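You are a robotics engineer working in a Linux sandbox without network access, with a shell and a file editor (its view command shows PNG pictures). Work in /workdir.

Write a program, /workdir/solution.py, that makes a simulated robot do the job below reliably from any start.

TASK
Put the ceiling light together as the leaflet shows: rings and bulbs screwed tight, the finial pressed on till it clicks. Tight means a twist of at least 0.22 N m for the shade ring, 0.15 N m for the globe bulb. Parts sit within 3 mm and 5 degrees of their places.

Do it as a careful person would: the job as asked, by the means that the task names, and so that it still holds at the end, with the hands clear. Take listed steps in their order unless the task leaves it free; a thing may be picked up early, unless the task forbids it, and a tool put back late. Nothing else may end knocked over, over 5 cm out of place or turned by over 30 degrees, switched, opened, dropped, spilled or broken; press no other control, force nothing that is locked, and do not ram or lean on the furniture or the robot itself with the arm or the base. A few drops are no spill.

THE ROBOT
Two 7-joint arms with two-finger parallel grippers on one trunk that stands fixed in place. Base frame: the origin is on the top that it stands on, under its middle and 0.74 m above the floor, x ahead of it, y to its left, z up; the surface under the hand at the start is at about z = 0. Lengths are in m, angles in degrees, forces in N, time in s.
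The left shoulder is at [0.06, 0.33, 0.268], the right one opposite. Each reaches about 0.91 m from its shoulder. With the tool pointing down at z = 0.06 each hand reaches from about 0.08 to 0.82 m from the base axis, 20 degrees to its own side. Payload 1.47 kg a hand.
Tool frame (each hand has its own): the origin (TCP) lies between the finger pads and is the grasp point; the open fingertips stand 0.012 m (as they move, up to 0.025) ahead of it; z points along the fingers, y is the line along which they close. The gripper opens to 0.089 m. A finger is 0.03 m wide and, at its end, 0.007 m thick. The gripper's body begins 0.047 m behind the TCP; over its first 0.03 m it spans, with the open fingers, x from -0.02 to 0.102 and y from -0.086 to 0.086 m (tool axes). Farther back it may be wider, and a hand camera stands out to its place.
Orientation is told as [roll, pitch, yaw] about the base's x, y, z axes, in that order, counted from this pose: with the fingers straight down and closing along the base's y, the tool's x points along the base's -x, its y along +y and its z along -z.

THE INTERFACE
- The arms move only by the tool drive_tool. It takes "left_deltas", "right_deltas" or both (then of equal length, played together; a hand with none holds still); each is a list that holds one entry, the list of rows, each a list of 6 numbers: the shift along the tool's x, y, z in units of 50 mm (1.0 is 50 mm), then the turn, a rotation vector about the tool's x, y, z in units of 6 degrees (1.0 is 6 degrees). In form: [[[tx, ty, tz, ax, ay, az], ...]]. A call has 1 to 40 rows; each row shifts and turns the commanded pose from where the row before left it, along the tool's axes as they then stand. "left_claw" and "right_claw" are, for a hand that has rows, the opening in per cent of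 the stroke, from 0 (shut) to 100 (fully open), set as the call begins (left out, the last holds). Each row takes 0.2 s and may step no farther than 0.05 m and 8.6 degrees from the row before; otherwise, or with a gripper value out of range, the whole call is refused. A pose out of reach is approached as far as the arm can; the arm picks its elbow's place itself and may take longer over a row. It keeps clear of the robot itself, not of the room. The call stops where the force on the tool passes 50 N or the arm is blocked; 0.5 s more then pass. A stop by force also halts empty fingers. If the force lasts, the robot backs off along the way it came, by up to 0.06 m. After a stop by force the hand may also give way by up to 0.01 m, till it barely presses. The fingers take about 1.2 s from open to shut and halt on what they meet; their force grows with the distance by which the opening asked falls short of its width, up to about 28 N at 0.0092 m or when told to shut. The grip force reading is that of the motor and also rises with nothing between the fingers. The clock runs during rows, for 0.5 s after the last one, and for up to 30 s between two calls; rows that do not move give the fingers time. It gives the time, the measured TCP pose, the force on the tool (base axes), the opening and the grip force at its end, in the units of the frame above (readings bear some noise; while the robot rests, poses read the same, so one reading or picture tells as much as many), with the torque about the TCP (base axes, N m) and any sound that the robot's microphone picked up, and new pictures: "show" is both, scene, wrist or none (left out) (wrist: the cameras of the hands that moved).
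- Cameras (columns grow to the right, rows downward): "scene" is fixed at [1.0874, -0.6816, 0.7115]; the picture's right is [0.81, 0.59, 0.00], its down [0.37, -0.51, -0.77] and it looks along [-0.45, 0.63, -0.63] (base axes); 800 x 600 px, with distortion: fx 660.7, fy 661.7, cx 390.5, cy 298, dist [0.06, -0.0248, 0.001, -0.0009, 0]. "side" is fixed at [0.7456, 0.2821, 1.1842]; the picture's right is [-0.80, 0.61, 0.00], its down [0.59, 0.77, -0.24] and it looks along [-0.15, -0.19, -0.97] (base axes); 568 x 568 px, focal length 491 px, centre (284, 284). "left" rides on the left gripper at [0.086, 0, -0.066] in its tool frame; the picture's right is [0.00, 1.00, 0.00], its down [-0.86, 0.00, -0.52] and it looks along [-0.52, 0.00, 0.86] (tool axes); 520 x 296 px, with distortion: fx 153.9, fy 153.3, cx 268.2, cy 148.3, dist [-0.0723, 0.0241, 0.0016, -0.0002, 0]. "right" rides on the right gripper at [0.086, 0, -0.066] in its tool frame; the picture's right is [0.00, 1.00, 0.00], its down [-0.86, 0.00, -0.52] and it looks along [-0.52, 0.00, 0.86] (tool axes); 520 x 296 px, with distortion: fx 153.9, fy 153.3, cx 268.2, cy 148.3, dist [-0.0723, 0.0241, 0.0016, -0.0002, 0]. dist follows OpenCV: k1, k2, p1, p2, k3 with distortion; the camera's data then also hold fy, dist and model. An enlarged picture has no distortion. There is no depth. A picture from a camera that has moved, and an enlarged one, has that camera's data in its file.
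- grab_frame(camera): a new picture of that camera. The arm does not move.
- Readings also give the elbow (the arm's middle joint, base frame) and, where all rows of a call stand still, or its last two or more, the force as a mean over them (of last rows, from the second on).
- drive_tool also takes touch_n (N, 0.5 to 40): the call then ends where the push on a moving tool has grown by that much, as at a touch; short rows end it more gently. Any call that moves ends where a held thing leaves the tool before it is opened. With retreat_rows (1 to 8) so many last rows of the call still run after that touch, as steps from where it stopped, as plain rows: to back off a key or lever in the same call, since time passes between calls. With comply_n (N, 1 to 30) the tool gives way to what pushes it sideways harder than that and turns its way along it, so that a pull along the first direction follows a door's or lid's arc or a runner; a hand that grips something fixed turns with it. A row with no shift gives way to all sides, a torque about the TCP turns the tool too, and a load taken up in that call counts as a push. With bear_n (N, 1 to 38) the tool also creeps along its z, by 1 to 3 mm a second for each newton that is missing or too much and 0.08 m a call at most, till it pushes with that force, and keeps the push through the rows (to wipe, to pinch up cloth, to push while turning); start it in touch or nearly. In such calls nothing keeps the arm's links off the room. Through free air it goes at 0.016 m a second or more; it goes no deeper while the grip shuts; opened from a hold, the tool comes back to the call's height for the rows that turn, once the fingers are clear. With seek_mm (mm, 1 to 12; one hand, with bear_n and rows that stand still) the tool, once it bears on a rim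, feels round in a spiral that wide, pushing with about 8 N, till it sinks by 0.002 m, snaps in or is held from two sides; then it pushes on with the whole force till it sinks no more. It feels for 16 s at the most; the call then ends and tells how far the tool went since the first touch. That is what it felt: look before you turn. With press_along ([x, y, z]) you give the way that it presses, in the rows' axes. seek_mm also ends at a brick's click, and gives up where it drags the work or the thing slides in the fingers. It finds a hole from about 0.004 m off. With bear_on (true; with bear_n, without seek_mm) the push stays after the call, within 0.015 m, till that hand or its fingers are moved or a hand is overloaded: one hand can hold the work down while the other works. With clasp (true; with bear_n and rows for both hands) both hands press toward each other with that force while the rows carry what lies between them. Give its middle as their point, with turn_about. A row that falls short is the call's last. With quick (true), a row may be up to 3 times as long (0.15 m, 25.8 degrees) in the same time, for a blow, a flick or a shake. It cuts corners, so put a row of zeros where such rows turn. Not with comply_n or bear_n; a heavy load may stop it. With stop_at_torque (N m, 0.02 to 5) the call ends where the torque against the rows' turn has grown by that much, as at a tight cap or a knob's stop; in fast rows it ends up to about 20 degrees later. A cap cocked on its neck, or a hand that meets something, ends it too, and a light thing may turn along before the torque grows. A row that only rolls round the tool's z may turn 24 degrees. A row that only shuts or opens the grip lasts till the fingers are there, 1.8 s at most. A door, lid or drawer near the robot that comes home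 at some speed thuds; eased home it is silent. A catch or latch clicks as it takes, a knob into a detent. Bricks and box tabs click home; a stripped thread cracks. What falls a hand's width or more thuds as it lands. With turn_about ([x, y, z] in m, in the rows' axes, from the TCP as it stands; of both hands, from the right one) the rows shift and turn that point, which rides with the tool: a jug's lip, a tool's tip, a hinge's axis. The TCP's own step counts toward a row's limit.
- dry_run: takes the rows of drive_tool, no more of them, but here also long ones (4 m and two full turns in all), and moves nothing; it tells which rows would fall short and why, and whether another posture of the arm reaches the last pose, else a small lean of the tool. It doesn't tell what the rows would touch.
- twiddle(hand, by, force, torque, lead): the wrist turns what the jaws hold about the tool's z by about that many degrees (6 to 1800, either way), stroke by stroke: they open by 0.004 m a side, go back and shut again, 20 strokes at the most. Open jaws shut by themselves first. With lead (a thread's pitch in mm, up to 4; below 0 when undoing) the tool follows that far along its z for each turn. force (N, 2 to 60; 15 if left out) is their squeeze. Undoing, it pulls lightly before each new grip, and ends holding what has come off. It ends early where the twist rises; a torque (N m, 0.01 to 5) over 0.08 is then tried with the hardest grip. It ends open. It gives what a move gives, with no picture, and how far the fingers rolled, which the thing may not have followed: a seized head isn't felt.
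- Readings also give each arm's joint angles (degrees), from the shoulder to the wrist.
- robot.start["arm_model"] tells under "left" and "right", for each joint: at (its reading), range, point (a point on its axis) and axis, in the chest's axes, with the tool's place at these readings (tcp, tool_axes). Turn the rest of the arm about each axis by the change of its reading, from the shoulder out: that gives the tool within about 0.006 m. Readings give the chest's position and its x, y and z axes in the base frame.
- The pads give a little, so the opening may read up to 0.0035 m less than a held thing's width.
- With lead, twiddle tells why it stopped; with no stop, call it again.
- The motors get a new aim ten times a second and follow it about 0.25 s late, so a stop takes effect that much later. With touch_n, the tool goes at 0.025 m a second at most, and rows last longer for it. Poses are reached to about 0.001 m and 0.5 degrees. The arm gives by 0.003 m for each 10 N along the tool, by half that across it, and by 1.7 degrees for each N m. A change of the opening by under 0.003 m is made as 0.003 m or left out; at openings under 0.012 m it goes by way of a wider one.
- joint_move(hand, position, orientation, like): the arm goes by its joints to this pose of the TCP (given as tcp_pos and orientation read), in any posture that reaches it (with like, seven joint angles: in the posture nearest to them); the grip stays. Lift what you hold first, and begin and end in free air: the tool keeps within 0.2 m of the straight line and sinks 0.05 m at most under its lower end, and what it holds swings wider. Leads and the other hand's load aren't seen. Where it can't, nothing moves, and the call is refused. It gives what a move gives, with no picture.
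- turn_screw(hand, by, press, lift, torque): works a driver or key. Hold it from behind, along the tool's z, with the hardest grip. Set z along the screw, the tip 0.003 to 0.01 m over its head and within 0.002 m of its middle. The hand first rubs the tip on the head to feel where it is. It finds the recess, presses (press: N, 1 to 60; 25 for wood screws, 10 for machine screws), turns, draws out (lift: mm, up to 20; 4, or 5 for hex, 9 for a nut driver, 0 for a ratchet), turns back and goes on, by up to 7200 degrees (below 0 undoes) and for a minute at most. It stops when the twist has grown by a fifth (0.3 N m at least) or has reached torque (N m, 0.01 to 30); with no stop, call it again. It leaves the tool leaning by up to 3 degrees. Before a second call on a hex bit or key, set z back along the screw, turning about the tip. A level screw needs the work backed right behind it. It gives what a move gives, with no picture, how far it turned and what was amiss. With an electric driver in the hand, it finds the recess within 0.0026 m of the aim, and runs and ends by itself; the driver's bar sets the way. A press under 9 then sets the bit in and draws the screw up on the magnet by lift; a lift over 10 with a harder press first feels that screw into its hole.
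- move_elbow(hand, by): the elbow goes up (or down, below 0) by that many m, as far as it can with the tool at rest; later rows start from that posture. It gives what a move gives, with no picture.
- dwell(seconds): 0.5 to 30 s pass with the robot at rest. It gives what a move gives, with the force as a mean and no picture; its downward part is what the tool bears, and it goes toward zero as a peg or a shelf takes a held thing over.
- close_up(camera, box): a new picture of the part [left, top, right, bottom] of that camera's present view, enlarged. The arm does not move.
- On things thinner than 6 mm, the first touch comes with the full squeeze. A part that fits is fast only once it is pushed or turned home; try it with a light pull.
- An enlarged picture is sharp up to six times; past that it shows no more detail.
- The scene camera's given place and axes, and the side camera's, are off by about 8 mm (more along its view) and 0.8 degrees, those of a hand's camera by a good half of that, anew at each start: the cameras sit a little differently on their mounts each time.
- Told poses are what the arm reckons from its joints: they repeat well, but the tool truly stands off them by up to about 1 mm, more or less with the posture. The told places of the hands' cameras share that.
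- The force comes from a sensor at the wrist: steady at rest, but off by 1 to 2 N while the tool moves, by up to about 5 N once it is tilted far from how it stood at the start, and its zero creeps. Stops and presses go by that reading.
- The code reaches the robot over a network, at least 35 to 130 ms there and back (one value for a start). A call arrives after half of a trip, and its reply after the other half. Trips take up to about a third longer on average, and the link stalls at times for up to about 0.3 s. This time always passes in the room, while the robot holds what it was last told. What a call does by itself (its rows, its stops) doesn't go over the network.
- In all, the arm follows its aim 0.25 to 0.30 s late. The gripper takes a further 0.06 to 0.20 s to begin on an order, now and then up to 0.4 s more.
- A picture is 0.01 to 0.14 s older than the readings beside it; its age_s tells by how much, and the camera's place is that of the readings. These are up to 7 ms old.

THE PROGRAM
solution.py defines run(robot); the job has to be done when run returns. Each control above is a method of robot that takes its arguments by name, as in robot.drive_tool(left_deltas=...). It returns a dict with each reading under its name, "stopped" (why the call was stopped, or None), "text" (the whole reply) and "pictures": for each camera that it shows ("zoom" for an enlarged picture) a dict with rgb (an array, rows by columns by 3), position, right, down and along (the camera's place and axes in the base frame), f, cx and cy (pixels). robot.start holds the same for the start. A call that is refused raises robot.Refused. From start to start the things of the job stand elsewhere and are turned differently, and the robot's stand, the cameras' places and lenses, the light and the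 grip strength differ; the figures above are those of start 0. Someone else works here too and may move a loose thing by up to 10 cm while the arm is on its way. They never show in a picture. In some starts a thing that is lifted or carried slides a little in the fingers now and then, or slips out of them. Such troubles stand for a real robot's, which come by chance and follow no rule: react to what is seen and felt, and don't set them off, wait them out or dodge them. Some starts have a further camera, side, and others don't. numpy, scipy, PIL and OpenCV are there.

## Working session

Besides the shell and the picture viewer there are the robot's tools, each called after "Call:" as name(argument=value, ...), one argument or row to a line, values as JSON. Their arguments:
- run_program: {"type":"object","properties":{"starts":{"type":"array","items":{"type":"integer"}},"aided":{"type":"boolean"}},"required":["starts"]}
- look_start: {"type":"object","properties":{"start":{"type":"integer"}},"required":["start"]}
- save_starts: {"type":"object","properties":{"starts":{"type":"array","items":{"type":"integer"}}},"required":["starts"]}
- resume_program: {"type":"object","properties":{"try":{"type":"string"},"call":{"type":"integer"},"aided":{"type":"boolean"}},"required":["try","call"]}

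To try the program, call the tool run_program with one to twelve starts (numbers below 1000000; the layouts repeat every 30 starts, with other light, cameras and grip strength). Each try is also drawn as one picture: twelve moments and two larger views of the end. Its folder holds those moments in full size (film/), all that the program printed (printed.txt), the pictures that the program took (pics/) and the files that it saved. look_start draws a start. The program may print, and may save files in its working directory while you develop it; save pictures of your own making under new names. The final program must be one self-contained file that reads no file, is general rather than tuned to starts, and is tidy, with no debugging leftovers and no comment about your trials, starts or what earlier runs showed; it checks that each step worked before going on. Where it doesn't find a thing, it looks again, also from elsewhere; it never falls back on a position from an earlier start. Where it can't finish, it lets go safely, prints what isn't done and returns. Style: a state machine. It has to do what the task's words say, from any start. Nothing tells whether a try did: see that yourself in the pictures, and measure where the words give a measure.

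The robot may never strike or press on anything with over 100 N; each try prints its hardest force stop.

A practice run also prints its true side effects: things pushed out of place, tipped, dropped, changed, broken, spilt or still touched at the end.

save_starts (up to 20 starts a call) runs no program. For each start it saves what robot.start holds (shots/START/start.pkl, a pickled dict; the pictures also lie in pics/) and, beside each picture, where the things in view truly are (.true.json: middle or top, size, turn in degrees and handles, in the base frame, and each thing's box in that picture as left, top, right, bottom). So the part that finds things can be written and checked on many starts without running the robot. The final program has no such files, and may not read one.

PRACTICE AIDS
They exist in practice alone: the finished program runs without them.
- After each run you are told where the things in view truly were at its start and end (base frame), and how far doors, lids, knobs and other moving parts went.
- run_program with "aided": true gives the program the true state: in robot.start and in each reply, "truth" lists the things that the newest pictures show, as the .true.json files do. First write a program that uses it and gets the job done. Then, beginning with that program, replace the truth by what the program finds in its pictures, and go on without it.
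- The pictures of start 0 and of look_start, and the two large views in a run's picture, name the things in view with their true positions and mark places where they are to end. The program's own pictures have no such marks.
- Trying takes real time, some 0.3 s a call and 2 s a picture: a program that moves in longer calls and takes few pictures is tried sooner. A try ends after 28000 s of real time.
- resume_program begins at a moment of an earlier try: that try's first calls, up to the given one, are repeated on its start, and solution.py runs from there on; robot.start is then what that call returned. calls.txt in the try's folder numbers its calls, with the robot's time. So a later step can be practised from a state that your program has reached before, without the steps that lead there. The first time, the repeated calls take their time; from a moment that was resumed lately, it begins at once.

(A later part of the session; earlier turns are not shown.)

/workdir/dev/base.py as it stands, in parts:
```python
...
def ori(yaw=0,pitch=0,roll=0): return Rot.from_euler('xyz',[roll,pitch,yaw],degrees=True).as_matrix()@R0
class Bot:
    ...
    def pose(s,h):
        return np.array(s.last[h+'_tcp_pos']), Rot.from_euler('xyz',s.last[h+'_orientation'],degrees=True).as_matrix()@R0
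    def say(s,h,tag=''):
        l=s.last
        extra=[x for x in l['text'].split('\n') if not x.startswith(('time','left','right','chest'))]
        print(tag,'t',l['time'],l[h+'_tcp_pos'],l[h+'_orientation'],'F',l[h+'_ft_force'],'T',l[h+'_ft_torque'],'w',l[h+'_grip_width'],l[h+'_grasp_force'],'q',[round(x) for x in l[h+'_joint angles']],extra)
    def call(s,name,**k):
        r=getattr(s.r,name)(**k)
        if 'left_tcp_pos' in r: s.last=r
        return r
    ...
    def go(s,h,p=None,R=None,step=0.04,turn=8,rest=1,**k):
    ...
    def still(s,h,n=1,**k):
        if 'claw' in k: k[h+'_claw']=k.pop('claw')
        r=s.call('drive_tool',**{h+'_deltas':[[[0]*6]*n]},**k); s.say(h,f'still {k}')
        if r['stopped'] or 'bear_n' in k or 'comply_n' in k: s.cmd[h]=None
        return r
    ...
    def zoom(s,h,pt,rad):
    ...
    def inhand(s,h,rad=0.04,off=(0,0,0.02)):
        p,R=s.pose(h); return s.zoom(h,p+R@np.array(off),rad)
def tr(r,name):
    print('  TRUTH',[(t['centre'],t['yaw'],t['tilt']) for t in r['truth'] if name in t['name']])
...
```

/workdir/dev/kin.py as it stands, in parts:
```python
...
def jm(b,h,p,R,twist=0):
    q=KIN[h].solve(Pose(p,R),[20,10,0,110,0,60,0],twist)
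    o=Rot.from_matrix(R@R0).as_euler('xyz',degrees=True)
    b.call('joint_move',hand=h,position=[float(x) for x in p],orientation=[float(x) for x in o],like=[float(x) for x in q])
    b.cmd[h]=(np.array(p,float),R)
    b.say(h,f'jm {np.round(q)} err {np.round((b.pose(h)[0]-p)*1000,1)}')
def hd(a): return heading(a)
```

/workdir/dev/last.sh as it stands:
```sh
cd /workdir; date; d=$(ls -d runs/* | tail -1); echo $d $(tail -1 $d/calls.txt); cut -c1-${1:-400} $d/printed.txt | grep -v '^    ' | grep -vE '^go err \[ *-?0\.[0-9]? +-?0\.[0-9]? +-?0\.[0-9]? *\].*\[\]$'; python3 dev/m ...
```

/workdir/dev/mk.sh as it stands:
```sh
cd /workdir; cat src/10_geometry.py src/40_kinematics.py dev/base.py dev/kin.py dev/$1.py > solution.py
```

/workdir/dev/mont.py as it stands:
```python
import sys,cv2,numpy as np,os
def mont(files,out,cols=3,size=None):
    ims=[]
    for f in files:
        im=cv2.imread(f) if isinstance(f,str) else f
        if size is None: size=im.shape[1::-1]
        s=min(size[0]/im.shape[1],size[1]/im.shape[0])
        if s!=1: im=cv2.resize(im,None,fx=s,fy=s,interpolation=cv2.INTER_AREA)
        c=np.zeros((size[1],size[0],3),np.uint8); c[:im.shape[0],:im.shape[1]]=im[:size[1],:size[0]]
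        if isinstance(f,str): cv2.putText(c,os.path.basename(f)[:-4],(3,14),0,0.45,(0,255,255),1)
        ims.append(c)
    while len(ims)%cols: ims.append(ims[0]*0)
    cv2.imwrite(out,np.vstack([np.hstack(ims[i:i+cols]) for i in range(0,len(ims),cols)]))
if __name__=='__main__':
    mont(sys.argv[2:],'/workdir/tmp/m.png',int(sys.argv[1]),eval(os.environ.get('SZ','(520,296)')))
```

```bash
cd /workdir && sh dev/last.sh 600
```

```text
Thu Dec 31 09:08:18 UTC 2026
runs/011_start0 236 504.0 s close_up
tw t 414.6 [0.5975, 0.1126, 0.1002] [-0.2, -0.2, 44.3] F [-0.6, 0.0, -0.5] T [-0.01, -0.1, 0.0] w 0.0662 0.0 q [-2, 32, 29, 99, -19, 53, -102] ['fingers rolled: 760.0', 'strokes: 7', 'stopped: the twist at the wrist rose to the torque asked for']
{'stopped': 'the twist at the wrist rose to the torque asked for', 'time': 414.6, 'fingers rolled': 760.0, 'strokes': 7, 'pictures': {}}
  TRUTH [([0.597, 0.112, 0.077], -2.0, 0), ([0.569, 0.421, 0.02], 92.0, 0), ([0.68, 0.325, 0.02], 90.0, 0)]
  TRUTH [([0.549, 0.031, 0.068], 90.0, 0)]
still {'left_claw': 0} t 416.9 [0.5975, 0.1126, 0.1002] [-0.2, -0.2, 44.3] F [-0.4, -0.2, -0.2] T [-0.02, -0.09, -0.01] w 0.0511 27.6 q [-2, 32, 29, 99, -19, 53, -102] []
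still {} t 418.1 [0.5975, 0.1126, 0.1002] [-0.2, -0.2, 44.3] F [-0.2, -0.2, -0.3] T [0.0, -0.08, -0.02] w 0.0511 27.2 q [-2, 32, 29, 99, -19, 53, -102] []
roll t 419.3 [0.5975, 0.1126, 0.1002] [-0.2, -0.2, 44.3] F [-0.5, 0.0, -0.2] T [0.02, -0.08, -0.03] w 0.0511 27.4 q [-2, 32, 29, 99, -19, 53, -102] []
roll t 420.5 [0.5976, 0.1126, 0.1002] [-0.2, -0.2, 44.2] F [-1.8, 0.3, -0.4] T [-0.25, -0.47, 0.13] w 0.0511 27.4 q [-2, 32, 29, 99, -19, 53, -102] []
roll t 421.6 [0.5976, 0.1126, 0.1002] [-0.2, -0.2, 43.9] F [2.3, -2.2, -0.6] T [0.11, -0.16, 0.18] w 0.0511 27.6 q [-3, 32, 29, 99, -19, 53, -102] []
roll t 422.8 [0.5977, 0.1125, 0.1001] [-0.1, -0.2, 43.7] F [-1.1, 0.6, 2.1] T [0.14, 0.35, 0.29] w 0.0511 27.5 q [-2, 32, 29, 99, -19, 53, -102] []
roll t 424.0 [0.5978, 0.1125, 0.1001] [-0.1, -0.2, 43.5] F [-3.0, 1.3, 2.7] T [-0.03, 0.02, 0.23] w 0.0511 27.3 q [-2, 32, 29, 99, -19, 53, -102] []
roll t 425.2 [0.5979, 0.1124, 0.1001] [-0.2, -0.3, 43.0] F [2.4, -2.0, -0.5] T [0.0, -0.18, 0.3] w 0.0511 27.3 q [-3, 32, 29, 99, -19, 53, -103] []
  TRUTH [([0.597, 0.112, 0.077], -2.0, 0), ([0.569, 0.421, 0.02], 92.0, 0), ([0.68, 0.325, 0.02], 90.0, 0)]
still {'left_claw': 70} t 426.5 [0.598, 0.1124, 0.1] [-0.1, -0.3, 42.4] F [-0.4, 0.2, -0.5] T [-0.03, -0.07, 0.0] w 0.0625 0.1 q [-3, 32, 29, 99, -19, 53, -103] []
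jm [-10.  10.   0. 109.  -0.  61. -10.] err [-0.1  0.  -0.3] t 430.7 [0.5689, 0.421, 0.1997] [-0.1, 0.2, -179.9] F [-0.3, 0.2, -0.7] T [-0.02, -0.04, 0.0] w 0.0625 0.0 q [-10, 10, 0, 109, 0, 60, -10] []
still {'left_claw': 0} t 435.0 [0.569, 0.421, 0.0405] [-0.1, 0.0, -179.9] F [0.0, -0.1, -0.3] T [0.02, 0.0, 0.0] w 0.0529 27.4 q [-10, 25, 0, 118, 0, 38, -10] []
jm [ 37.   6.   0. 112.  -0.  61. 157.] err [ 0.1 -0.7  0. ] t 440.9 [0.4571, 0.0277, 0.21] [0.2, 0.1, -60.3] F [-0.2, 0.1, -0.6] T [-0.02, -0.03, 0.0] w 0.0529 27.7 q [32, 6, 6, 112, -1, 61, 158] []
  TRUTH [([0.597, 0.112, 0.077], -3.0, 0), ([0.458, 0.028, 0.106], -148.0, 0), ([0.68, 0.325, 0.02], 90.0, 0)]
go err [ 0.3 -0.2 18.4] 0.3 t 444.6 [0.4573, 0.0282, 0.1184] [0.1, 0.1, -60.3] F [-0.5, 0.2, -0.8] T [-0.03, -0.08, 0.0] w 0.0529 27.2 q [36, 13, 1, 119, -1, 47, 158] ["stopped in row 6 (left hand): the force on the tool changed by as much as was asked; the commanded pose now lies on the row's line, as far along as the tool got"]
still {'bear_n': 6, 'seek_mm': 4} t 448.7 [0.4561, 0.03, 0.1094] [0.1, -0.2, -59.8] F [-0.4, 0.4, 0.1] T [-0.06, -0.06, 0.01] w 0.0529 26.9 q [36, 14, 1, 121, 0, 45, 158] ['the left tool went since the first touch: [-0.0014, 0.0023, -0.0067]', 'stopped in row 2 (left hand): it sank and bears again, or is held from two sides; the commanded pose is now the measured one']
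  TRUTH [([0.597, 0.111, 0.077], -2.0, 0), ([0.456, 0.03, 0.089], -147.0, 10), ([0.68, 0.325, 0.02], 90.0, 0)]
stroke t 453.6 [0.4556, 0.03, 0.1047] [0.1, 0.1, 29.8] F [-2.7, 0.0, 2.9] T [0.04, -0.04, 0.03] w 0.0529 27.5 q [3, 18, 36, 120, -14, 46, -103] []
  TRUTH [([0.597, 0.111, 0.077], -2.0, 0), ([0.456, 0.03, 0.085], -57.0, 0), ([0.68, 0.325, 0.02], 90.0, 0)]
still {'left_claw': 70} t 454.8 [0.4566, 0.0305, 0.1036] [0.1, 0.1, 30.3] F [-0.6, 0.2, -0.7] T [-0.04, -0.1, 0.0] w 0.0622 0.0 q [3, 18, 35, 120, -14, 46, -103] []
back t 457.8 [0.4562, 0.03, 0.1031] [0.1, -0.1, -59.5] F [-0.6, 0.2, -0.5] T [-0.04, -0.08, -0.01] w 0.0622 0.0 q [38, 14, 0, 121, 0, 45, 158] []
still {'left_claw': 0} t 459.7 [0.456, 0.0297, 0.1035] [0.0, -0.1, -59.8] F [-0.8, -0.4, -0.6] T [0.01, -0.06, 0.0] w 0.0529 27.2 q [38, 14, 0, 121, 0, 45, 157] []
stroke t 464.9 [0.4559, 0.0299, 0.1011] [0.1, 0.1, 30.2] F [-2.3, 0.5, 4.3] T [0.02, -0.02, 0.04] w 0.0529 27.0 q [4, 18, 35, 120, -14, 46, -102] []
  TRUTH [([0.597, 0.111, 0.077], -2.0, 0), ([0.456, 0.03, 0.082], 33.0, 0), ([0.68, 0.325, 0.02], 90.0, 0)]
still {'left_claw': 70} t 466.6 [0.4558, 0.03, 0.101] [0.1, 0.1, 30.2] F [-0.2, -0.3, -0.4] T [0.03, -0.03, 0.01] w 0.0622 0.1 q [4, 18, 35, 120, -14, 46, -102] []
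back t 469.6 [0.4565, 0.0305, 0.0995] [0.2, -0.2, -59.7] F [-0.6, 0.1, -0.6] T [-0.03, -0.08, 0.0] w 0.0622 0.1 q [39, 15, -2, 121, 0, 44, 157] []
still {'left_claw': 0} t 471.9 [0.4559, 0.0301, 0.0994] [0.1, -0.1, -59.9] F [-0.5, -0.3, -0.5] T [0.03, -0.03, 0.0] w 0.0529 27.0 q [39, 15, -2, 121, 0, 44, 157] []
stroke t 476.7 [0.4557, 0.0297, 0.0972] [0.0, 0.0, 30.0] F [-1.4, -1.8, 0.8] T [0.11, 0.08, 0.0] w 0.0529 27.3 q [4, 18, 35, 120, -15, 45, -102] []
  TRUTH [([0.597, 0.111, 0.077], -2.0, 0), ([0.456, 0.03, 0.08], 123.0, 0), ([0.68, 0.325, 0.02], 90.0, 0)]
still {'left_claw': 70} t 477.9 [0.4561, 0.0302, 0.096] [-0.4, 0.0, 30.0] F [-0.5, 0.2, -0.5] T [-0.03, -0.07, 0.0] w 0.0622 0.1 q [4, 18, 35, 121, -15, 44, -102] []
back t 481.0 [0.4564, 0.0303, 0.0963] [0.1, -0.2, -59.7] F [-0.2, 0.9, -0.3] T [-0.15, -0.03, 0.01] w 0.0622 0.0 q [39, 15, -2, 121, 1, 43, 157] []
still {'left_claw': 0} t 482.7 [0.4561, 0.0296, 0.0964] [0.0, -0.2, -59.6] F [-0.6, 0.1, -0.2] T [-0.01, -0.06, -0.01] w 0.0529 27.2 q [39, 15, -2, 121, 1, 44, 157] []
stroke t 487.9 [0.4561, 0.0299, 0.0944] [0.1, -0.1, 30.0] F [-2.1, 1.5, 4.2] T [0.0, -0.03, 0.05] w 0.0529 27.3 q [4, 19, 35, 121, -15, 45, -102] []
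  TRUTH [([0.597, 0.111, 0.077], -2.0, 0), ([0.456, 0.03, 0.078], -148.0, 0), ([0.68, 0.325, 0.02], 90.0, 0)]
still {'left_claw': 70} t 489.6 [0.4561, 0.0299, 0.0943] [0.1, -0.1, 30.0] F [-0.6, -0.1, -0.4] T [0.01, -0.09, 0.01] w 0.0622 0.0 q [4, 19, 35, 121, -15, 45, -102] []
back t 492.6 [0.456, 0.0299, 0.0924] [0.1, -0.2, -59.6] F [-0.5, 0.2, -0.8] T [-0.03, -0.07, 0.01] w 0.0622 0.1 q [40, 16, -3, 121, 1, 43, 157] []
still {'left_claw': 0} t 494.3 [0.4558, 0.0299, 0.0925] [0.1, -0.1, -59.8] F [-0.4, 0.3, -0.7] T [-0.03, -0.04, 0.01] w 0.0529 27.5 q [40, 16, -3, 121, 1, 43, 157] []
stroke t 496.5 [0.4559, 0.0295, 0.0916] [0.0, 0.1, 178.1] F [-0.5, -0.7, 0.0] T [0.13, -0.02, -0.09] w 0.0525 25.7 q [25, 16, 13, 121, -5, 43, 39] ['stopped in row 9 (left hand): the torque grew by the amount asked; the commanded pose is now the measured one']
  TRUTH [([0.597, 0.111, 0.077], -2.0, 0), ([0.456, 0.03, 0.077], 96.0, 0), ([0.68, 0.325, 0.02], 90.0, 0)]
roll t 497.8 [0.4559, 0.0295, 0.0916] [0.0, 0.1, 176.8] F [-0.5, -0.2, -0.1] T [-0.01, -0.05, 0.07] w 0.0525 25.7 q [25, 16, 13, 121, -5, 43, 38] []
roll t 498.9 [0.4559, 0.0295, 0.0916] [0.0, 0.1, 175.1] F [-0.4, -0.1, -0.4] T [-0.01, -0.04, 0.16] w 0.0525 25.4 q [24, 16, 13, 121, -6, 43, 36] []
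roll t 500.1 [0.4559, 0.0295, 0.0916] [0.0, 0.1, 173.5] F [-0.5, -0.3, -0.6] T [0.0, -0.07, 0.21] w 0.0525 26.2 q [24, 16, 14, 121, -6, 43, 35] []
roll t 501.3 [0.4559, 0.0295, 0.0916] [0.0, 0.1, 171.7] F [0.2, -0.8, -0.9] T [-0.06, -0.09, 0.32] w 0.0525 25.4 q [24, 16, 14, 121, -6, 43, 33] []
  TRUTH [([0.597, 0.111, 0.077], -2.0, 0), ([0.456, 0.03, 0.077], 89.0, 0), ([0.68, 0.325, 0.02], 90.0, 0)]
still {'left_claw': 70} t 502.6 [0.4558, 0.0295, 0.0915] [0.0, 0.1, 171.2] F [-0.3, -0.2, -0.6] T [0.02, -0.03, 0.01] w 0.0625 0.2 q [24, 16, 14, 121, -6, 43, 32] []
go err [0.3 1.  0.4] 0.0 t 503.9 [0.4561, 0.0305, 0.2119] [0.0, 0.1, 171.2] F [-0.7, 0.1, -0.7] T [-0.02, -0.09, 0.0] w 0.0625 0.1 q [23, 6, 15, 113, -2, 61, 30] []
  TRUTH [([0.55, 0.03, 0.068], 90.0, 0)]
```

```bash
cd /workdir
cat > dev/e8.py <<'EOF'
def run(robot):
    b=Bot(robot);h='left'
    C=np.array([0.551,0.030,0]);SO=[C+0.094*hd(a+1) for a in (-60,180,60)]
    b.go(h,b.pose(h)[0]+[0,0,0.12])
    p=np.array([0.565,0.235,0]);R=ori(180)
    jm(b,h,p+[0,0,0.2],R)
    b.go(h,p+[0,0,0.0765],R,step=0.02,claw=65)
    b.still(h,1,claw=0)
    b.go(h,p+[0,0,0.24],R)
    R=ori(300);s=SO[2]
    jm(b,h,s+[0,0,0.23],R)
    tr(b.inhand(h,0.05,(0,0,0.04)),'bulb')
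    b.go(h,s+[0,0,0.163],R,rest=2,step=0.02)
    tr(b.inhand(h,0.04,(0,0,0.05)),'bulb')
    b.go(h,s+[0,0,0.125],R,step=0.003,touch_n=4,rest=0)
    if b.pose(h)[0][2]>0.150: b.still(h,2,bear_n=6,seek_mm=4)
    tr(b.inhand(h,0.04,(0,0,0.05)),'bulb')
    for k in range(6):
        r=b.call('drive_tool',left_deltas=[[[0,0,0,0,0,3.9]]*13],bear_n=4,stop_at_torque=0.1);b.say(h,'stroke')
        tr(b.inhand(h,0.04,(0,0,0.04)),'bulb')
        if r['stopped']: break
        b.still(h,1,claw=60)
        b.call('drive_tool',left_deltas=[[[0,0,0,0,0,-3.9]]*13]);b.say(h,'back')
        b.still(h,1,claw=0)
    for i in range(25):
        r=b.call('drive_tool',left_deltas=[[[0,0,0,0,0,0.3 if i<8 else 0.6],[0]*6,[0]*6]]);b.say(h,'roll')
        if 'heard' in r['text']: break
    tr(b.inhand(h,0.04),'bulb')
    b.still(h,1,claw=65);b.cmd[h]=None
    b.go(h,b.pose(h)[0]+[0,0,0.1])
    tr(b.zoom('scene',C+[0,0,0.11],0.14),'canopy')
    print(' '*3000)
EOF
sh dev/mk.sh e8
```

```text
(no output)
```

Call:
resume_program(
  try="010_start0",
  call=179,
  aided=true,
)

```text
start 0: the program ran to its end; ended at 427 s after 55 calls; force stops 0; side effects: none; picture: runs/012_start0/film.png
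truly, at the start (base frame, m): socket sleeve middle [0.677, -0.224, 0.029], turned -97.0 degrees; enamel shade middle [0.67, -0.354, 0.028], turned -174.0 degrees; socket sleeve middle [0.579, -0.155, 0.029], turned 167.0 degrees; enamel shade middle [0.412, -0.362, 0.028], turned 81.0 degrees; socket sleeve middle [0.498, -0.208, 0.029], turned 48.0 degrees; enamel shade middle [0.436, 0.458, 0.028], turned -39.0 degrees; stem tube middle [0.425, -0.185, 0.053], turned 90.0 degrees; shade ring middle [0.574, 0.323, 0.02], turned 4.0 degrees; shade ring middle [0.569, 0.421, 0.02], turned 92.0 degrees; shade ring middle [0.68, 0.325, 0.02], turned 90.0 degrees; globe bulb middle [0.431, 0.211, 0.031], turned -75.0 degrees; globe bulb middle [0.565, 0.235, 0.05], turned 90.0 degrees; globe bulb middle [0.498, 0.268, 0.031], turned 66.0 degrees; finial middle [0.67, 0.461, 0.023], turned -35.0 degrees; light leaflet middle [0.213, 0.012, 0.133], turned 101.0 degrees; lamp canopy middle [0.55, 0.03, 0.068], turned 90.0 degrees
truly, at the end (base frame, m): socket sleeve middle [0.601, 0.107, 0.049], turned -151.0 degrees; enamel shade middle [0.59, -0.053, 0.082], turned -172.0 degrees; socket sleeve middle [0.455, 0.035, 0.049], turned 162.0 degrees; enamel shade middle [0.454, 0.035, 0.082], turned 74.0 degrees; socket sleeve middle [0.591, -0.054, 0.049], turned 44.0 degrees; enamel shade middle [0.6, 0.108, 0.082], turned -49.0 degrees; stem tube middle [0.549, 0.029, 0.073], turned 80.0 degrees; shade ring middle [0.601, 0.108, 0.083], turned 60.0 degrees; shade ring middle [0.569, 0.421, 0.02], turned 92.0 degrees; shade ring middle [0.68, 0.325, 0.02], turned 90.0 degrees; globe bulb middle [0.432, 0.211, 0.031], turned -75.0 degrees; globe bulb middle [0.601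, 0.108, 0.109], turned -154.0 degrees; globe bulb middle [0.498, 0.269, 0.031], turned 66.0 degrees; finial middle [0.549, 0.03, 0.131], turned 75.0 degrees; lamp canopy middle [0.549, 0.03, 0.068], turned 86.0 degrees; lamp work board middle [0.555, 0.03, 0.015], turned 90.0 degrees
```

```bash
cd /workdir && sh dev/last.sh 500
```

```text
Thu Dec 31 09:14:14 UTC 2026
runs/012_start0 234 426.6 s close_up
go err [-1.   0.   0.6] 0.3 t 354.6 [0.5954, 0.1117, 0.2251] [-0.1, 0.2, 59.6] F [-0.2, -0.2, -0.4] T [0.03, -0.04, 0.01] w 0.0659 0.0 q [-4, 24, 32, 90, -13, 70, -90] []
jm [ 11.  10.   0. 110.  -0.  61.  11.] err [-0.1  0.7 -0.1] t 357.4 [0.5649, 0.2357, 0.1999] [0.0, 0.0, -179.9] F [-0.5, -0.2, -0.2] T [0.03, -0.08, 0.0] w 0.0655 0.1 q [10, 10, 0, 110, 0, 60, 11] []
still {'left_claw': 0} t 361.5 [0.5649, 0.2354, 0.0769] [0.0, 0.0, -179.9] F [-0.2, -0.3, -0.1] T [0.05, -0.03, 0.0] w 0.0448 26.9 q [10, 20, 1, 118, 0, 42, 11] []
go err [0. 0. 1.] 0.1 t 363.3 [0.565, 0.235, 0.241] [0.0, 0.1, -179.9] F [-0.1, -0.2, -0.5] T [0.04, -0.02, 0.0] w 0.0448 26.9 q [10, 8, 1, 105, 0, 67, 11] []
jm [ 22.  21.   0.  89.  -0.  70. 142.] err [ 0.6 -0.4  0.4] t 366.6 [0.5972, 0.1118, 0.2304] [0.0, -0.2, -60.1] F [-0.1, -0.3, -0.7] T [0.02, -0.02, 0.0] w 0.0448 26.8 q [22, 21, 0, 89, 0, 70, 142] []
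  TRUTH [([0.432, 0.211, 0.031], -75.0, 78), ([0.597, 0.112, 0.204], -150.0, 0), ([0.498, 0.268, 0.031], 66.0, 78)]
  TRUTH [([0.432, 0.211, 0.031], -75.0, 78), ([0.597, 0.112, 0.136], -150.0, 0), ([0.498, 0.268, 0.031], 66.0, 78)]
go err [ 0.  -0.2 17.4] 0.3 t 371.2 [0.5966, 0.112, 0.1424] [-0.2, -0.2, -60.1] F [0.0, 0.3, 0.6] T [-0.07, 0.03, 0.0] w 0.0448 27.2 q [22, 25, 0, 98, 0, 57, 142] ["stopped in row 10 (left hand): the force on the tool changed by as much as was asked; the commanded pose now lies on the row's line, as far along as the tool got"]
  TRUTH [([0.432, 0.211, 0.031], -75.0, 78), ([0.597, 0.112, 0.116], -150.0, 0), ([0.498, 0.268, 0.031], 66.0, 78)]
stroke t 375.0 [0.5967, 0.1119, 0.1394] [-0.1, 0.1, -4.2] F [-0.8, -0.1, 1.1] T [-0.03, -0.02, 0.04] w 0.0448 26.6 q [-17, 35, 48, 96, -29, 62, -144] []
  TRUTH [([0.432, 0.211, 0.031], -75.0, 78), ([0.597, 0.112, 0.113], -94.0, 0), ([0.498, 0.268, 0.031], 66.0, 78)]
still {'left_claw': 60} t 376.3 [0.5968, 0.1121, 0.1381] [-0.1, 0.1, -4.2] F [0.1, 0.0, -0.7] T [-0.01, 0.01, 0.01] w 0.0529 0.2 q [-16, 35, 48, 96, -29, 62, -144] []
back t 379.6 [0.5967, 0.1124, 0.1378] [0.0, -0.1, -60.0] F [0.0, -0.2, -0.5] T [0.03, -0.01, 0.0] w 0.0529 0.1 q [25, 26, -3, 98, 2, 56, 141] []
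still {'left_claw': 0} t 381.5 [0.5964, 0.1121, 0.138] [0.0, -0.1, -60.2] F [-2.8, -0.9, 0.5] T [0.04, -0.08, 0.02] w 0.0437 27.3 q [25, 26, -3, 98, 2, 56, 141] []
stroke t 385.2 [0.5964, 0.1116, 0.135] [0.1, -0.1, -4.5] F [-3.4, -0.3, 4.0] T [0.1, 0.05, 0.03] w 0.0437 27.2 q [-15, 34, 46, 97, -28, 61, -145] []
  TRUTH [([0.432, 0.211, 0.031], -75.0, 78), ([0.597, 0.112, 0.11], -39.0, 0), ([0.498, 0.268, 0.031], 66.0, 78)]
still {'left_claw': 60} t 386.9 [0.5963, 0.1117, 0.1349] [0.0, -0.1, -4.6] F [0.1, -0.5, -0.3] T [0.07, 0.02, -0.01] w 0.0529 0.0 q [-15, 34, 46, 97, -28, 61, -145] []
back t 390.2 [0.5969, 0.1124, 0.1328] [0.0, -0.2, -60.0] F [-0.6, -0.1, -0.1] T [0.0, -0.11, -0.01] w 0.0529 0.0 q [29, 26, -8, 98, 4, 56, 139] []
still {'left_claw': 0} t 391.9 [0.5968, 0.1122, 0.1332] [0.0, -0.2, -60.1] F [-0.6, 0.1, -0.3] T [-0.01, -0.07, -0.01] w 0.044 26.7 q [29, 26, -8, 98, 4, 56, 139] []
stroke t 394.1 [0.5968, 0.1121, 0.1323] [0.0, -0.2, -150.6] F [-0.8, -0.1, 0.0] T [0.04, -0.07, -0.09] w 0.044 27.0 q [17, 26, 6, 98, -3, 56, 54] ['stopped in row 5 (left hand): the torque grew by the amount asked; the commanded pose is now the measured one']
  TRUTH [([0.432, 0.211, 0.031], -75.0, 78), ([0.597, 0.112, 0.109], -129.0, 0), ([0.498, 0.268, 0.031], 66.0, 78)]
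roll t 395.4 [0.5968, 0.1121, 0.1323] [0.0, -0.2, -151.9] F [-0.4, 0.0, -0.2] T [-0.02, -0.04, 0.13] w 0.044 27.4 q [16, 26, 7, 98, -3, 56, 52] []
roll t 396.6 [0.5968, 0.1121, 0.1323] [0.0, -0.2, -153.5] F [-0.3, 0.0, -0.6] T [-0.03, -0.05, 0.15] w 0.044 27.3 q [16, 26, 7, 98, -4, 56, 51] []
roll t 397.8 [0.5968, 0.1121, 0.1323] [0.1, -0.2, -155.3] F [-0.6, 0.0, -0.4] T [-0.03, -0.08, 0.16] w 0.044 27.2 q [16, 26, 7, 98, -4, 56, 49] []
roll t 398.9 [0.5968, 0.1121, 0.1323] [0.1, -0.2, -157.2] F [-0.4, 0.0, -0.7] T [-0.02, -0.02, 0.19] w 0.044 27.0 q [16, 26, 8, 98, -4, 56, 47] []
roll t 400.1 [0.5968, 0.1121, 0.1323] [0.1, -0.2, -158.8] F [-0.5, -0.1, -0.5] T [-0.03, -0.05, 0.21] w 0.044 27.4 q [15, 26, 8, 98, -4, 56, 46] []
roll t 401.3 [0.5967, 0.112, 0.1322] [0.1, -0.2, -160.6] F [-0.5, -0.1, -0.4] T [-0.01, -0.07, 0.22] w 0.044 27.0 q [15, 26, 8, 98, -4, 56, 44] []
roll t 402.5 [0.5967, 0.112, 0.1322] [0.1, -0.2, -162.4] F [-0.7, -0.1, -0.4] T [0.0, -0.11, 0.24] w 0.044 26.9 q [15, 26, 8, 98, -4, 56, 42] []
roll t 403.7 [0.5968, 0.112, 0.1322] [0.1, -0.2, -164.3] F [-0.5, -0.1, -0.3] T [0.01, -0.07, 0.26] w 0.044 26.9 q [15, 27, 9, 98, -4, 56, 41] []
roll t 404.9 [0.5968, 0.112, 0.1322] [0.1, -0.2, -167.7] F [-0.6, -0.1, -0.7] T [-0.01, -0.09, 0.2] w 0.044 27.5 q [14, 27, 9, 98, -5, 56, 37] []
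roll t 406.1 [0.5968, 0.112, 0.1321] [0.1, -0.2, -171.4] F [-0.4, -0.7, -0.3] T [0.02, -0.04, 0.24] w 0.044 26.8 q [14, 27, 10, 98, -5, 56, 34] []
roll t 407.2 [0.5975, 0.1114, 0.1319] [0.1, -0.1, -173.8] F [1.1, -2.0, -0.8] T [-0.01, -0.07, 1.0] w 0.044 27.5 q [14, 27, 10, 98, -5, 56, 32] []
roll t 408.4 [0.5975, 0.1114, 0.1319] [0.2, 0.0, -177.5] F [1.4, -2.0, -0.4] T [-0.04, -0.08, 0.95] w 0.0444 28.1 q [13, 27, 11, 98, -6, 56, 28] []
roll t 409.6 [0.5975, 0.1114, 0.1319] [0.3, 0.1, 178.8] F [1.2, -2.8, -0.1] T [0.02, -0.11, 0.86] w 0.0444 28.2 q [12, 27, 11, 98, -6, 56, 25] []
roll t 410.8 [0.5971, 0.1114, 0.1318] [0.2, -0.1, 174.9] F [1.4, -2.4, -0.7] T [0.01, -0.06, 0.77] w 0.0444 27.8 q [12, 27, 12, 98, -6, 56, 21] []
roll t 412.0 [0.5967, 0.1114, 0.132] [0.2, -0.1, 171.5] F [0.6, -2.3, -0.6] T [-0.01, -0.1, 0.68] w 0.0444 27.4 q [11, 27, 12, 98, -6, 56, 18] []
roll t 413.2 [0.5969, 0.1113, 0.132] [0.2, 0.0, 167.3] F [0.2, -1.4, -0.4] T [0.03, -0.07, 0.57] w 0.0437 26.7 q [11, 27, 13, 98, -7, 56, 14] []
roll t 414.4 [0.5968, 0.1114, 0.132] [0.3, 0.0, 163.9] F [-0.9, -0.9, -0.4] T [0.04, -0.1, 0.54] w 0.0433 25.6 q [10, 27, 14, 98, -7, 56, 11] []
roll t 415.6 [0.5966, 0.1117, 0.132] [0.3, 0.0, 160.5] F [-1.6, 0.6, 0.0] T [0.0, -0.02, 0.64] w 0.0429 24.0 q [10, 27, 14, 98, -7, 56, 7] []
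roll t 416.7 [0.597, 0.1114, 0.132] [0.3, 0.2, 157.0] F [0.8, -2.1, -0.3] T [-0.02, -0.15, 0.82] w 0.0429 25.0 q [9, 27, 15, 98, -8, 56, 4] []
roll t 417.9 [0.597, 0.1117, 0.132] [0.3, -0.1, 153.7] F [0.6, -1.4, -0.2] T [-0.04, -0.14, 0.92] w 0.0433 25.8 q [9, 27, 15, 98, -8, 56, 1] []
roll t 419.1 [0.5972, 0.1117, 0.1319] [0.4, 0.0, 150.0] F [-0.2, -0.5, -0.9] T [-0.02, -0.02, 0.84] w 0.0437 26.1 q [8, 27, 16, 98, -8, 56, -3] []
roll t 420.3 [0.5972, 0.1119, 0.1319] [0.4, -0.3, 146.3] F [1.3, -2.0, -0.6] T [-0.1, -0.04, 0.68] w 0.0433 25.6 q [8, 28, 17, 97, -9, 57, -6] []
roll t 421.5 [0.597, 0.1125, 0.1321] [0.3, -0.1, 142.5] F [-0.2, 0.1, -0.3] T [-0.06, -0.03, 0.67] w 0.0437 25.9 q [7, 27, 17, 98, -9, 56, -10] []
roll t 422.7 [0.5968, 0.113, 0.1321] [0.4, -0.1, 138.9] F [-2.1, 1.8, -0.2] T [0.0, -0.09, 0.52] w 0.0433 25.7 q [7, 27, 18, 98, -9, 56, -13] []
roll t 423.9 [0.5972, 0.1123, 0.1321] [0.4, 0.1, 135.2] F [0.3, 0.2, -0.4] T [-0.09, -0.06, 0.63] w 0.0429 25.1 q [6, 28, 18, 98, -10, 56, -17] []
  TRUTH [([0.432, 0.211, 0.031], -75.0, 78), ([0.601, 0.108, 0.109], -155.0, 0), ([0.498, 0.269, 0.031], 66.0, 78)]
still {'left_claw': 65} t 425.1 [0.5972, 0.1122, 0.132] [0.4, 0.1, 134.2] F [0.0, 0.2, -0.3] T [-0.04, 0.0, 0.0] w 0.0577 0.1 q [6, 28, 19, 98, -10, 56, -18] []
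  TRUTH [([0.549, 0.03, 0.068], 86.0, 0)]
```

View /workdir/tmp/m.png

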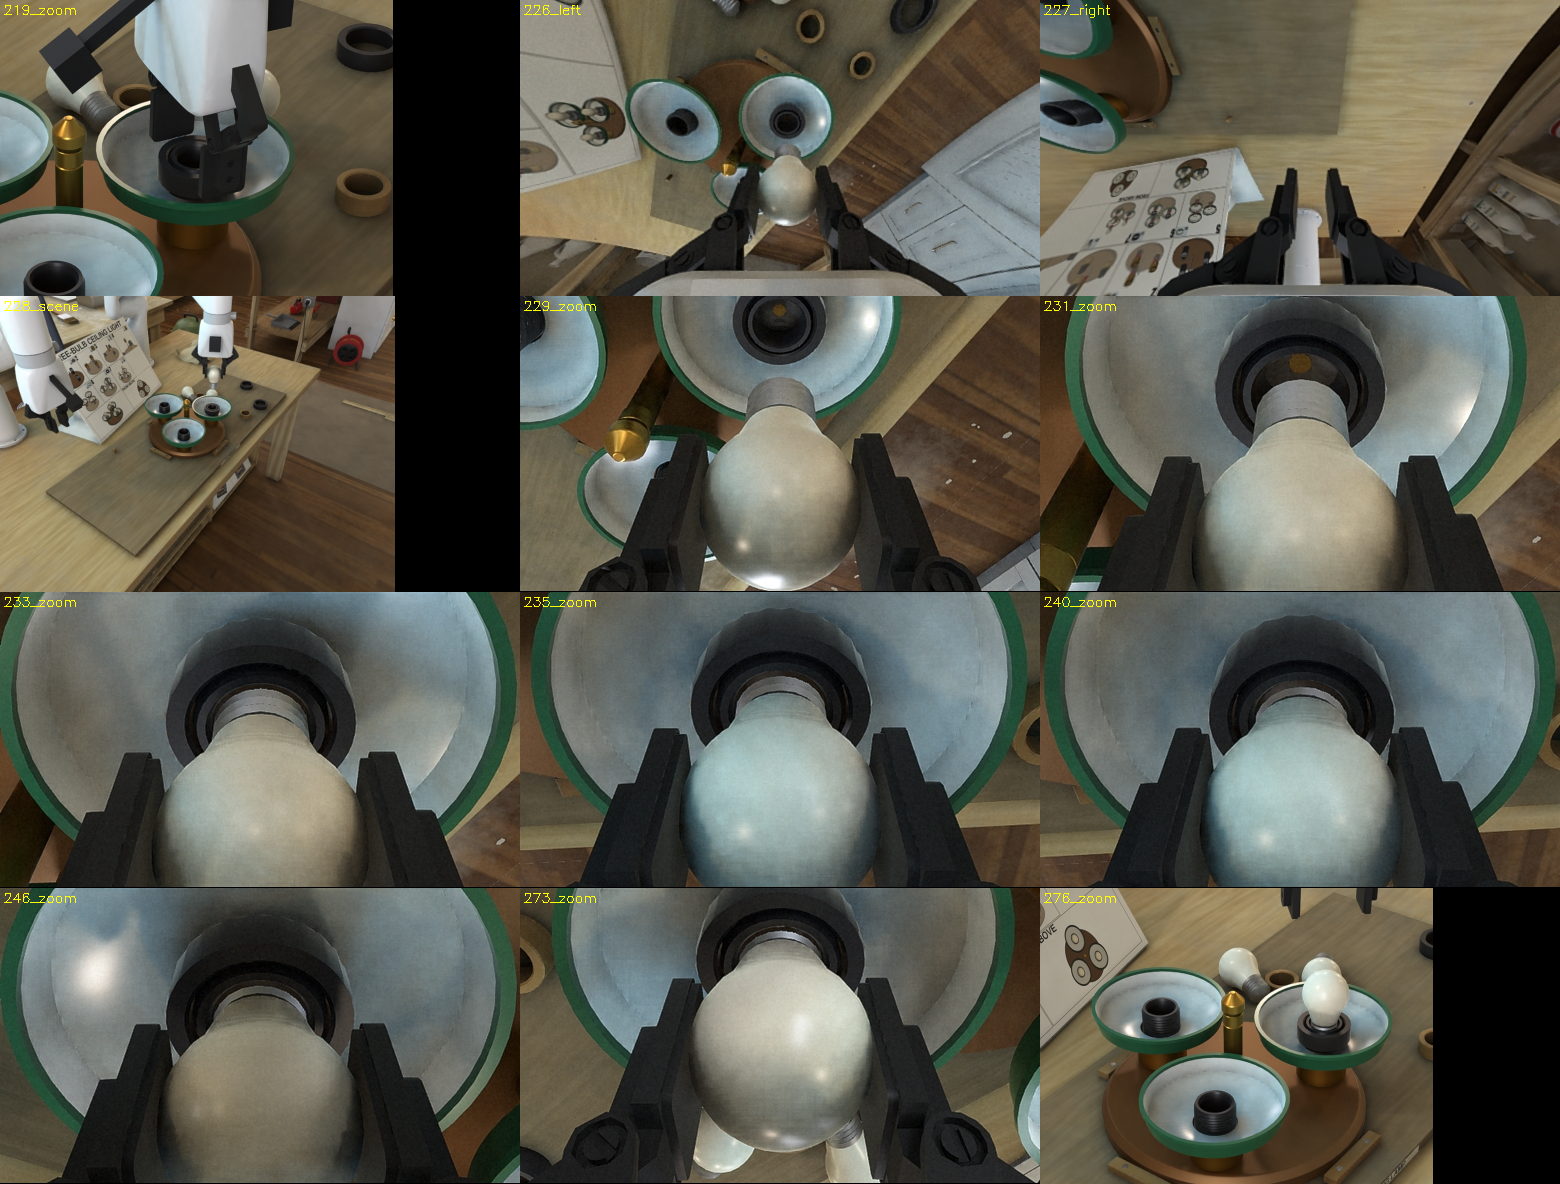

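```bash
cd /workdir
SZ="(400,300)" python3 dev/mont.py 5 $(for i in $(seq 0 19); do ls shots/$i/pics/*scene.png; done); head -c 1800 tmp/all.txt; cat shots/3/pics/*scene.true.json | head -c 1500
```

```text
== 0 ['scene', 'right', 'left', 'side'] [0.3666, 0.1371, 0.3159] [0.3964, -0.2393, 0.2748] [-0.0001, 0.0, 0.268] [ 1.0874 -0.6816  0.7115] [-0.4538  0.6257 -0.6345] 660.7 [0.7456 0.2821 1.1842]
   enamel shade [0.412, -0.362, 0.028] [0.134, 0.134, 0.031] 81.0 0 [0.012, 0.043]
   enamel shade [0.436, 0.458, 0.028] [0.134, 0.134, 0.031] -39.0 0 [0.012, 0.043]
   enamel shade [0.67, -0.354, 0.028] [0.134, 0.134, 0.031] -174.0 0 [0.012, 0.043]
   finial [0.67, 0.461, 0.023] [0.022, 0.022, 0.033] -35.0 93 [0.009, 0.036]
   globe bulb [0.431, 0.211, 0.031] [0.045, 0.045, 0.076] -75.0 78 [-0.004, 0.065]
   globe bulb [0.498, 0.268, 0.031] [0.045, 0.045, 0.076] 66.0 78 [-0.004, 0.065]
   globe bulb [0.565, 0.235, 0.05] [0.045, 0.045, 0.076] 90.0 0 [0.012, 0.088]
   lamp canopy [0.55, 0.03, 0.068] [0.26, 0.26, 0.112] 90.0 0 [0.012, 0.124]
   light leaflet [0.213, 0.012, 0.133] [0.42, 0.193, 0.265] 101.0 0 [0.0, 0.265]
   shade ring [0.569, 0.421, 0.02] [0.053, 0.053, 0.016] 92.0 0 [0.012, 0.028]
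   shade ring [0.574, 0.323, 0.02] [0.053, 0.053, 0.016] 4.0 0 [0.012, 0.028]
   shade ring [0.68, 0.325, 0.02] [0.053, 0.053, 0.016] 90.0 0 [0.012, 0.028]
   socket sleeve [0.498, -0.208, 0.029] [0.05, 0.05, 0.034] 48.0 0 [0.012, 0.046]
   socket sleeve [0.579, -0.155, 0.029] [0.05, 0.05, 0.034] 167.0 0 [0.012, 0.046]
   socket sleeve [0.677, -0.224, 0.029] [0.05, 0.05, 0.034] -97.0 0 [0.012, 0.046]
   stem tube [0.425, -0.185, 0.053] [0.018, 0.018, 0.082] 90.0 0 [0.012, 0.094]
== 1 ['scene', 'right', 'left', 'side'] [0.3822, 0.0845, 0.2962] [0.4085, -0.218, 0.2609] [0.0, -0.0001, 0.268] [ 0.7905 -0.8204  0.7727] [-0.1576  0.6729 -0.7227] 559.1 [ 0.9248 -0.2347  1.1135]
   enamel shade [0.423, -0.39, 0.028] [0.134, 0.134, 0.031] -171.0 0 [0.012, 0.043]
   enamel shade [0.467, 0.335, 0.0{"time_s": 0.0, "things": [{"name": "socket sleeve", "centre": [0.719, -0.198, 0.029], "size": [0.05, 0.05, 0.034], "yaw": 7.0, "tilt": 0, "foot_top_z": [0.012, 0.046], "box": [221, 278, 252, 309]}, {"name": "enamel shade", "centre": [0.649, -0.38, 0.028], "size": [0.134, 0.134, 0.031], "yaw": 30.0, "tilt": 0, "foot_top_z": [0.012, 0.043], "box": [180, 213, 248, 257]}, {"name": "socket sleeve", "centre": [0.601, -0.197, 0.029], "size": [0.05, 0.05, 0.034], "yaw": -93.0, "tilt": 0, "foot_top_z": [0.012, 0.046], "box": [274, 252, 303, 281]}, {"name": "enamel shade", "centre": [0.44, -0.296, 0.028], "size": [0.134, 0.134, 0.031], "yaw": -91.0, "tilt": 0, "foot_top_z": [0.012, 0.043], "box": [289, 192, 352, 231]}, {"name": "socket sleeve", "centre": [0.506, -0.185, 0.029], "size": [0.05, 0.05, 0.034], "yaw": 90.0, "tilt": 0, "foot_top_z": [0.012, 0.046], "box": [318, 234, 344, 262]}, {"name": "enamel shade", "centre": [0.412, 0.436, 0.028], "size": [0.134, 0.134, 0.031], "yaw": 169.0, "tilt":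 0, "foot_top_z": [0.012, 0.043], "box": [591, 355, 684, 427]}, {"name": "stem tube", "centre": [0.425, -0.185, 0.053], "size": [0.018, 0.018, 0.082], "yaw": 90.0, "tilt": 0, "foot_top_z": [0.012, 0.094], "box": [355, 203, 365, 241]}, {"name": "shade ring", "centre": [0.595, 0.325, 0.02], "size": [0.053, 0.053, 0.016], "yaw": 90.0, "tilt": 0, "foot_top_z": [0.012, 0.028], "box": [484, 404, 521, 438]}, {"name": "shade ring", "centre": [0.606, 0.507, 0.008], "size": [0.053, 0.053, 0.016], "yaw"
```

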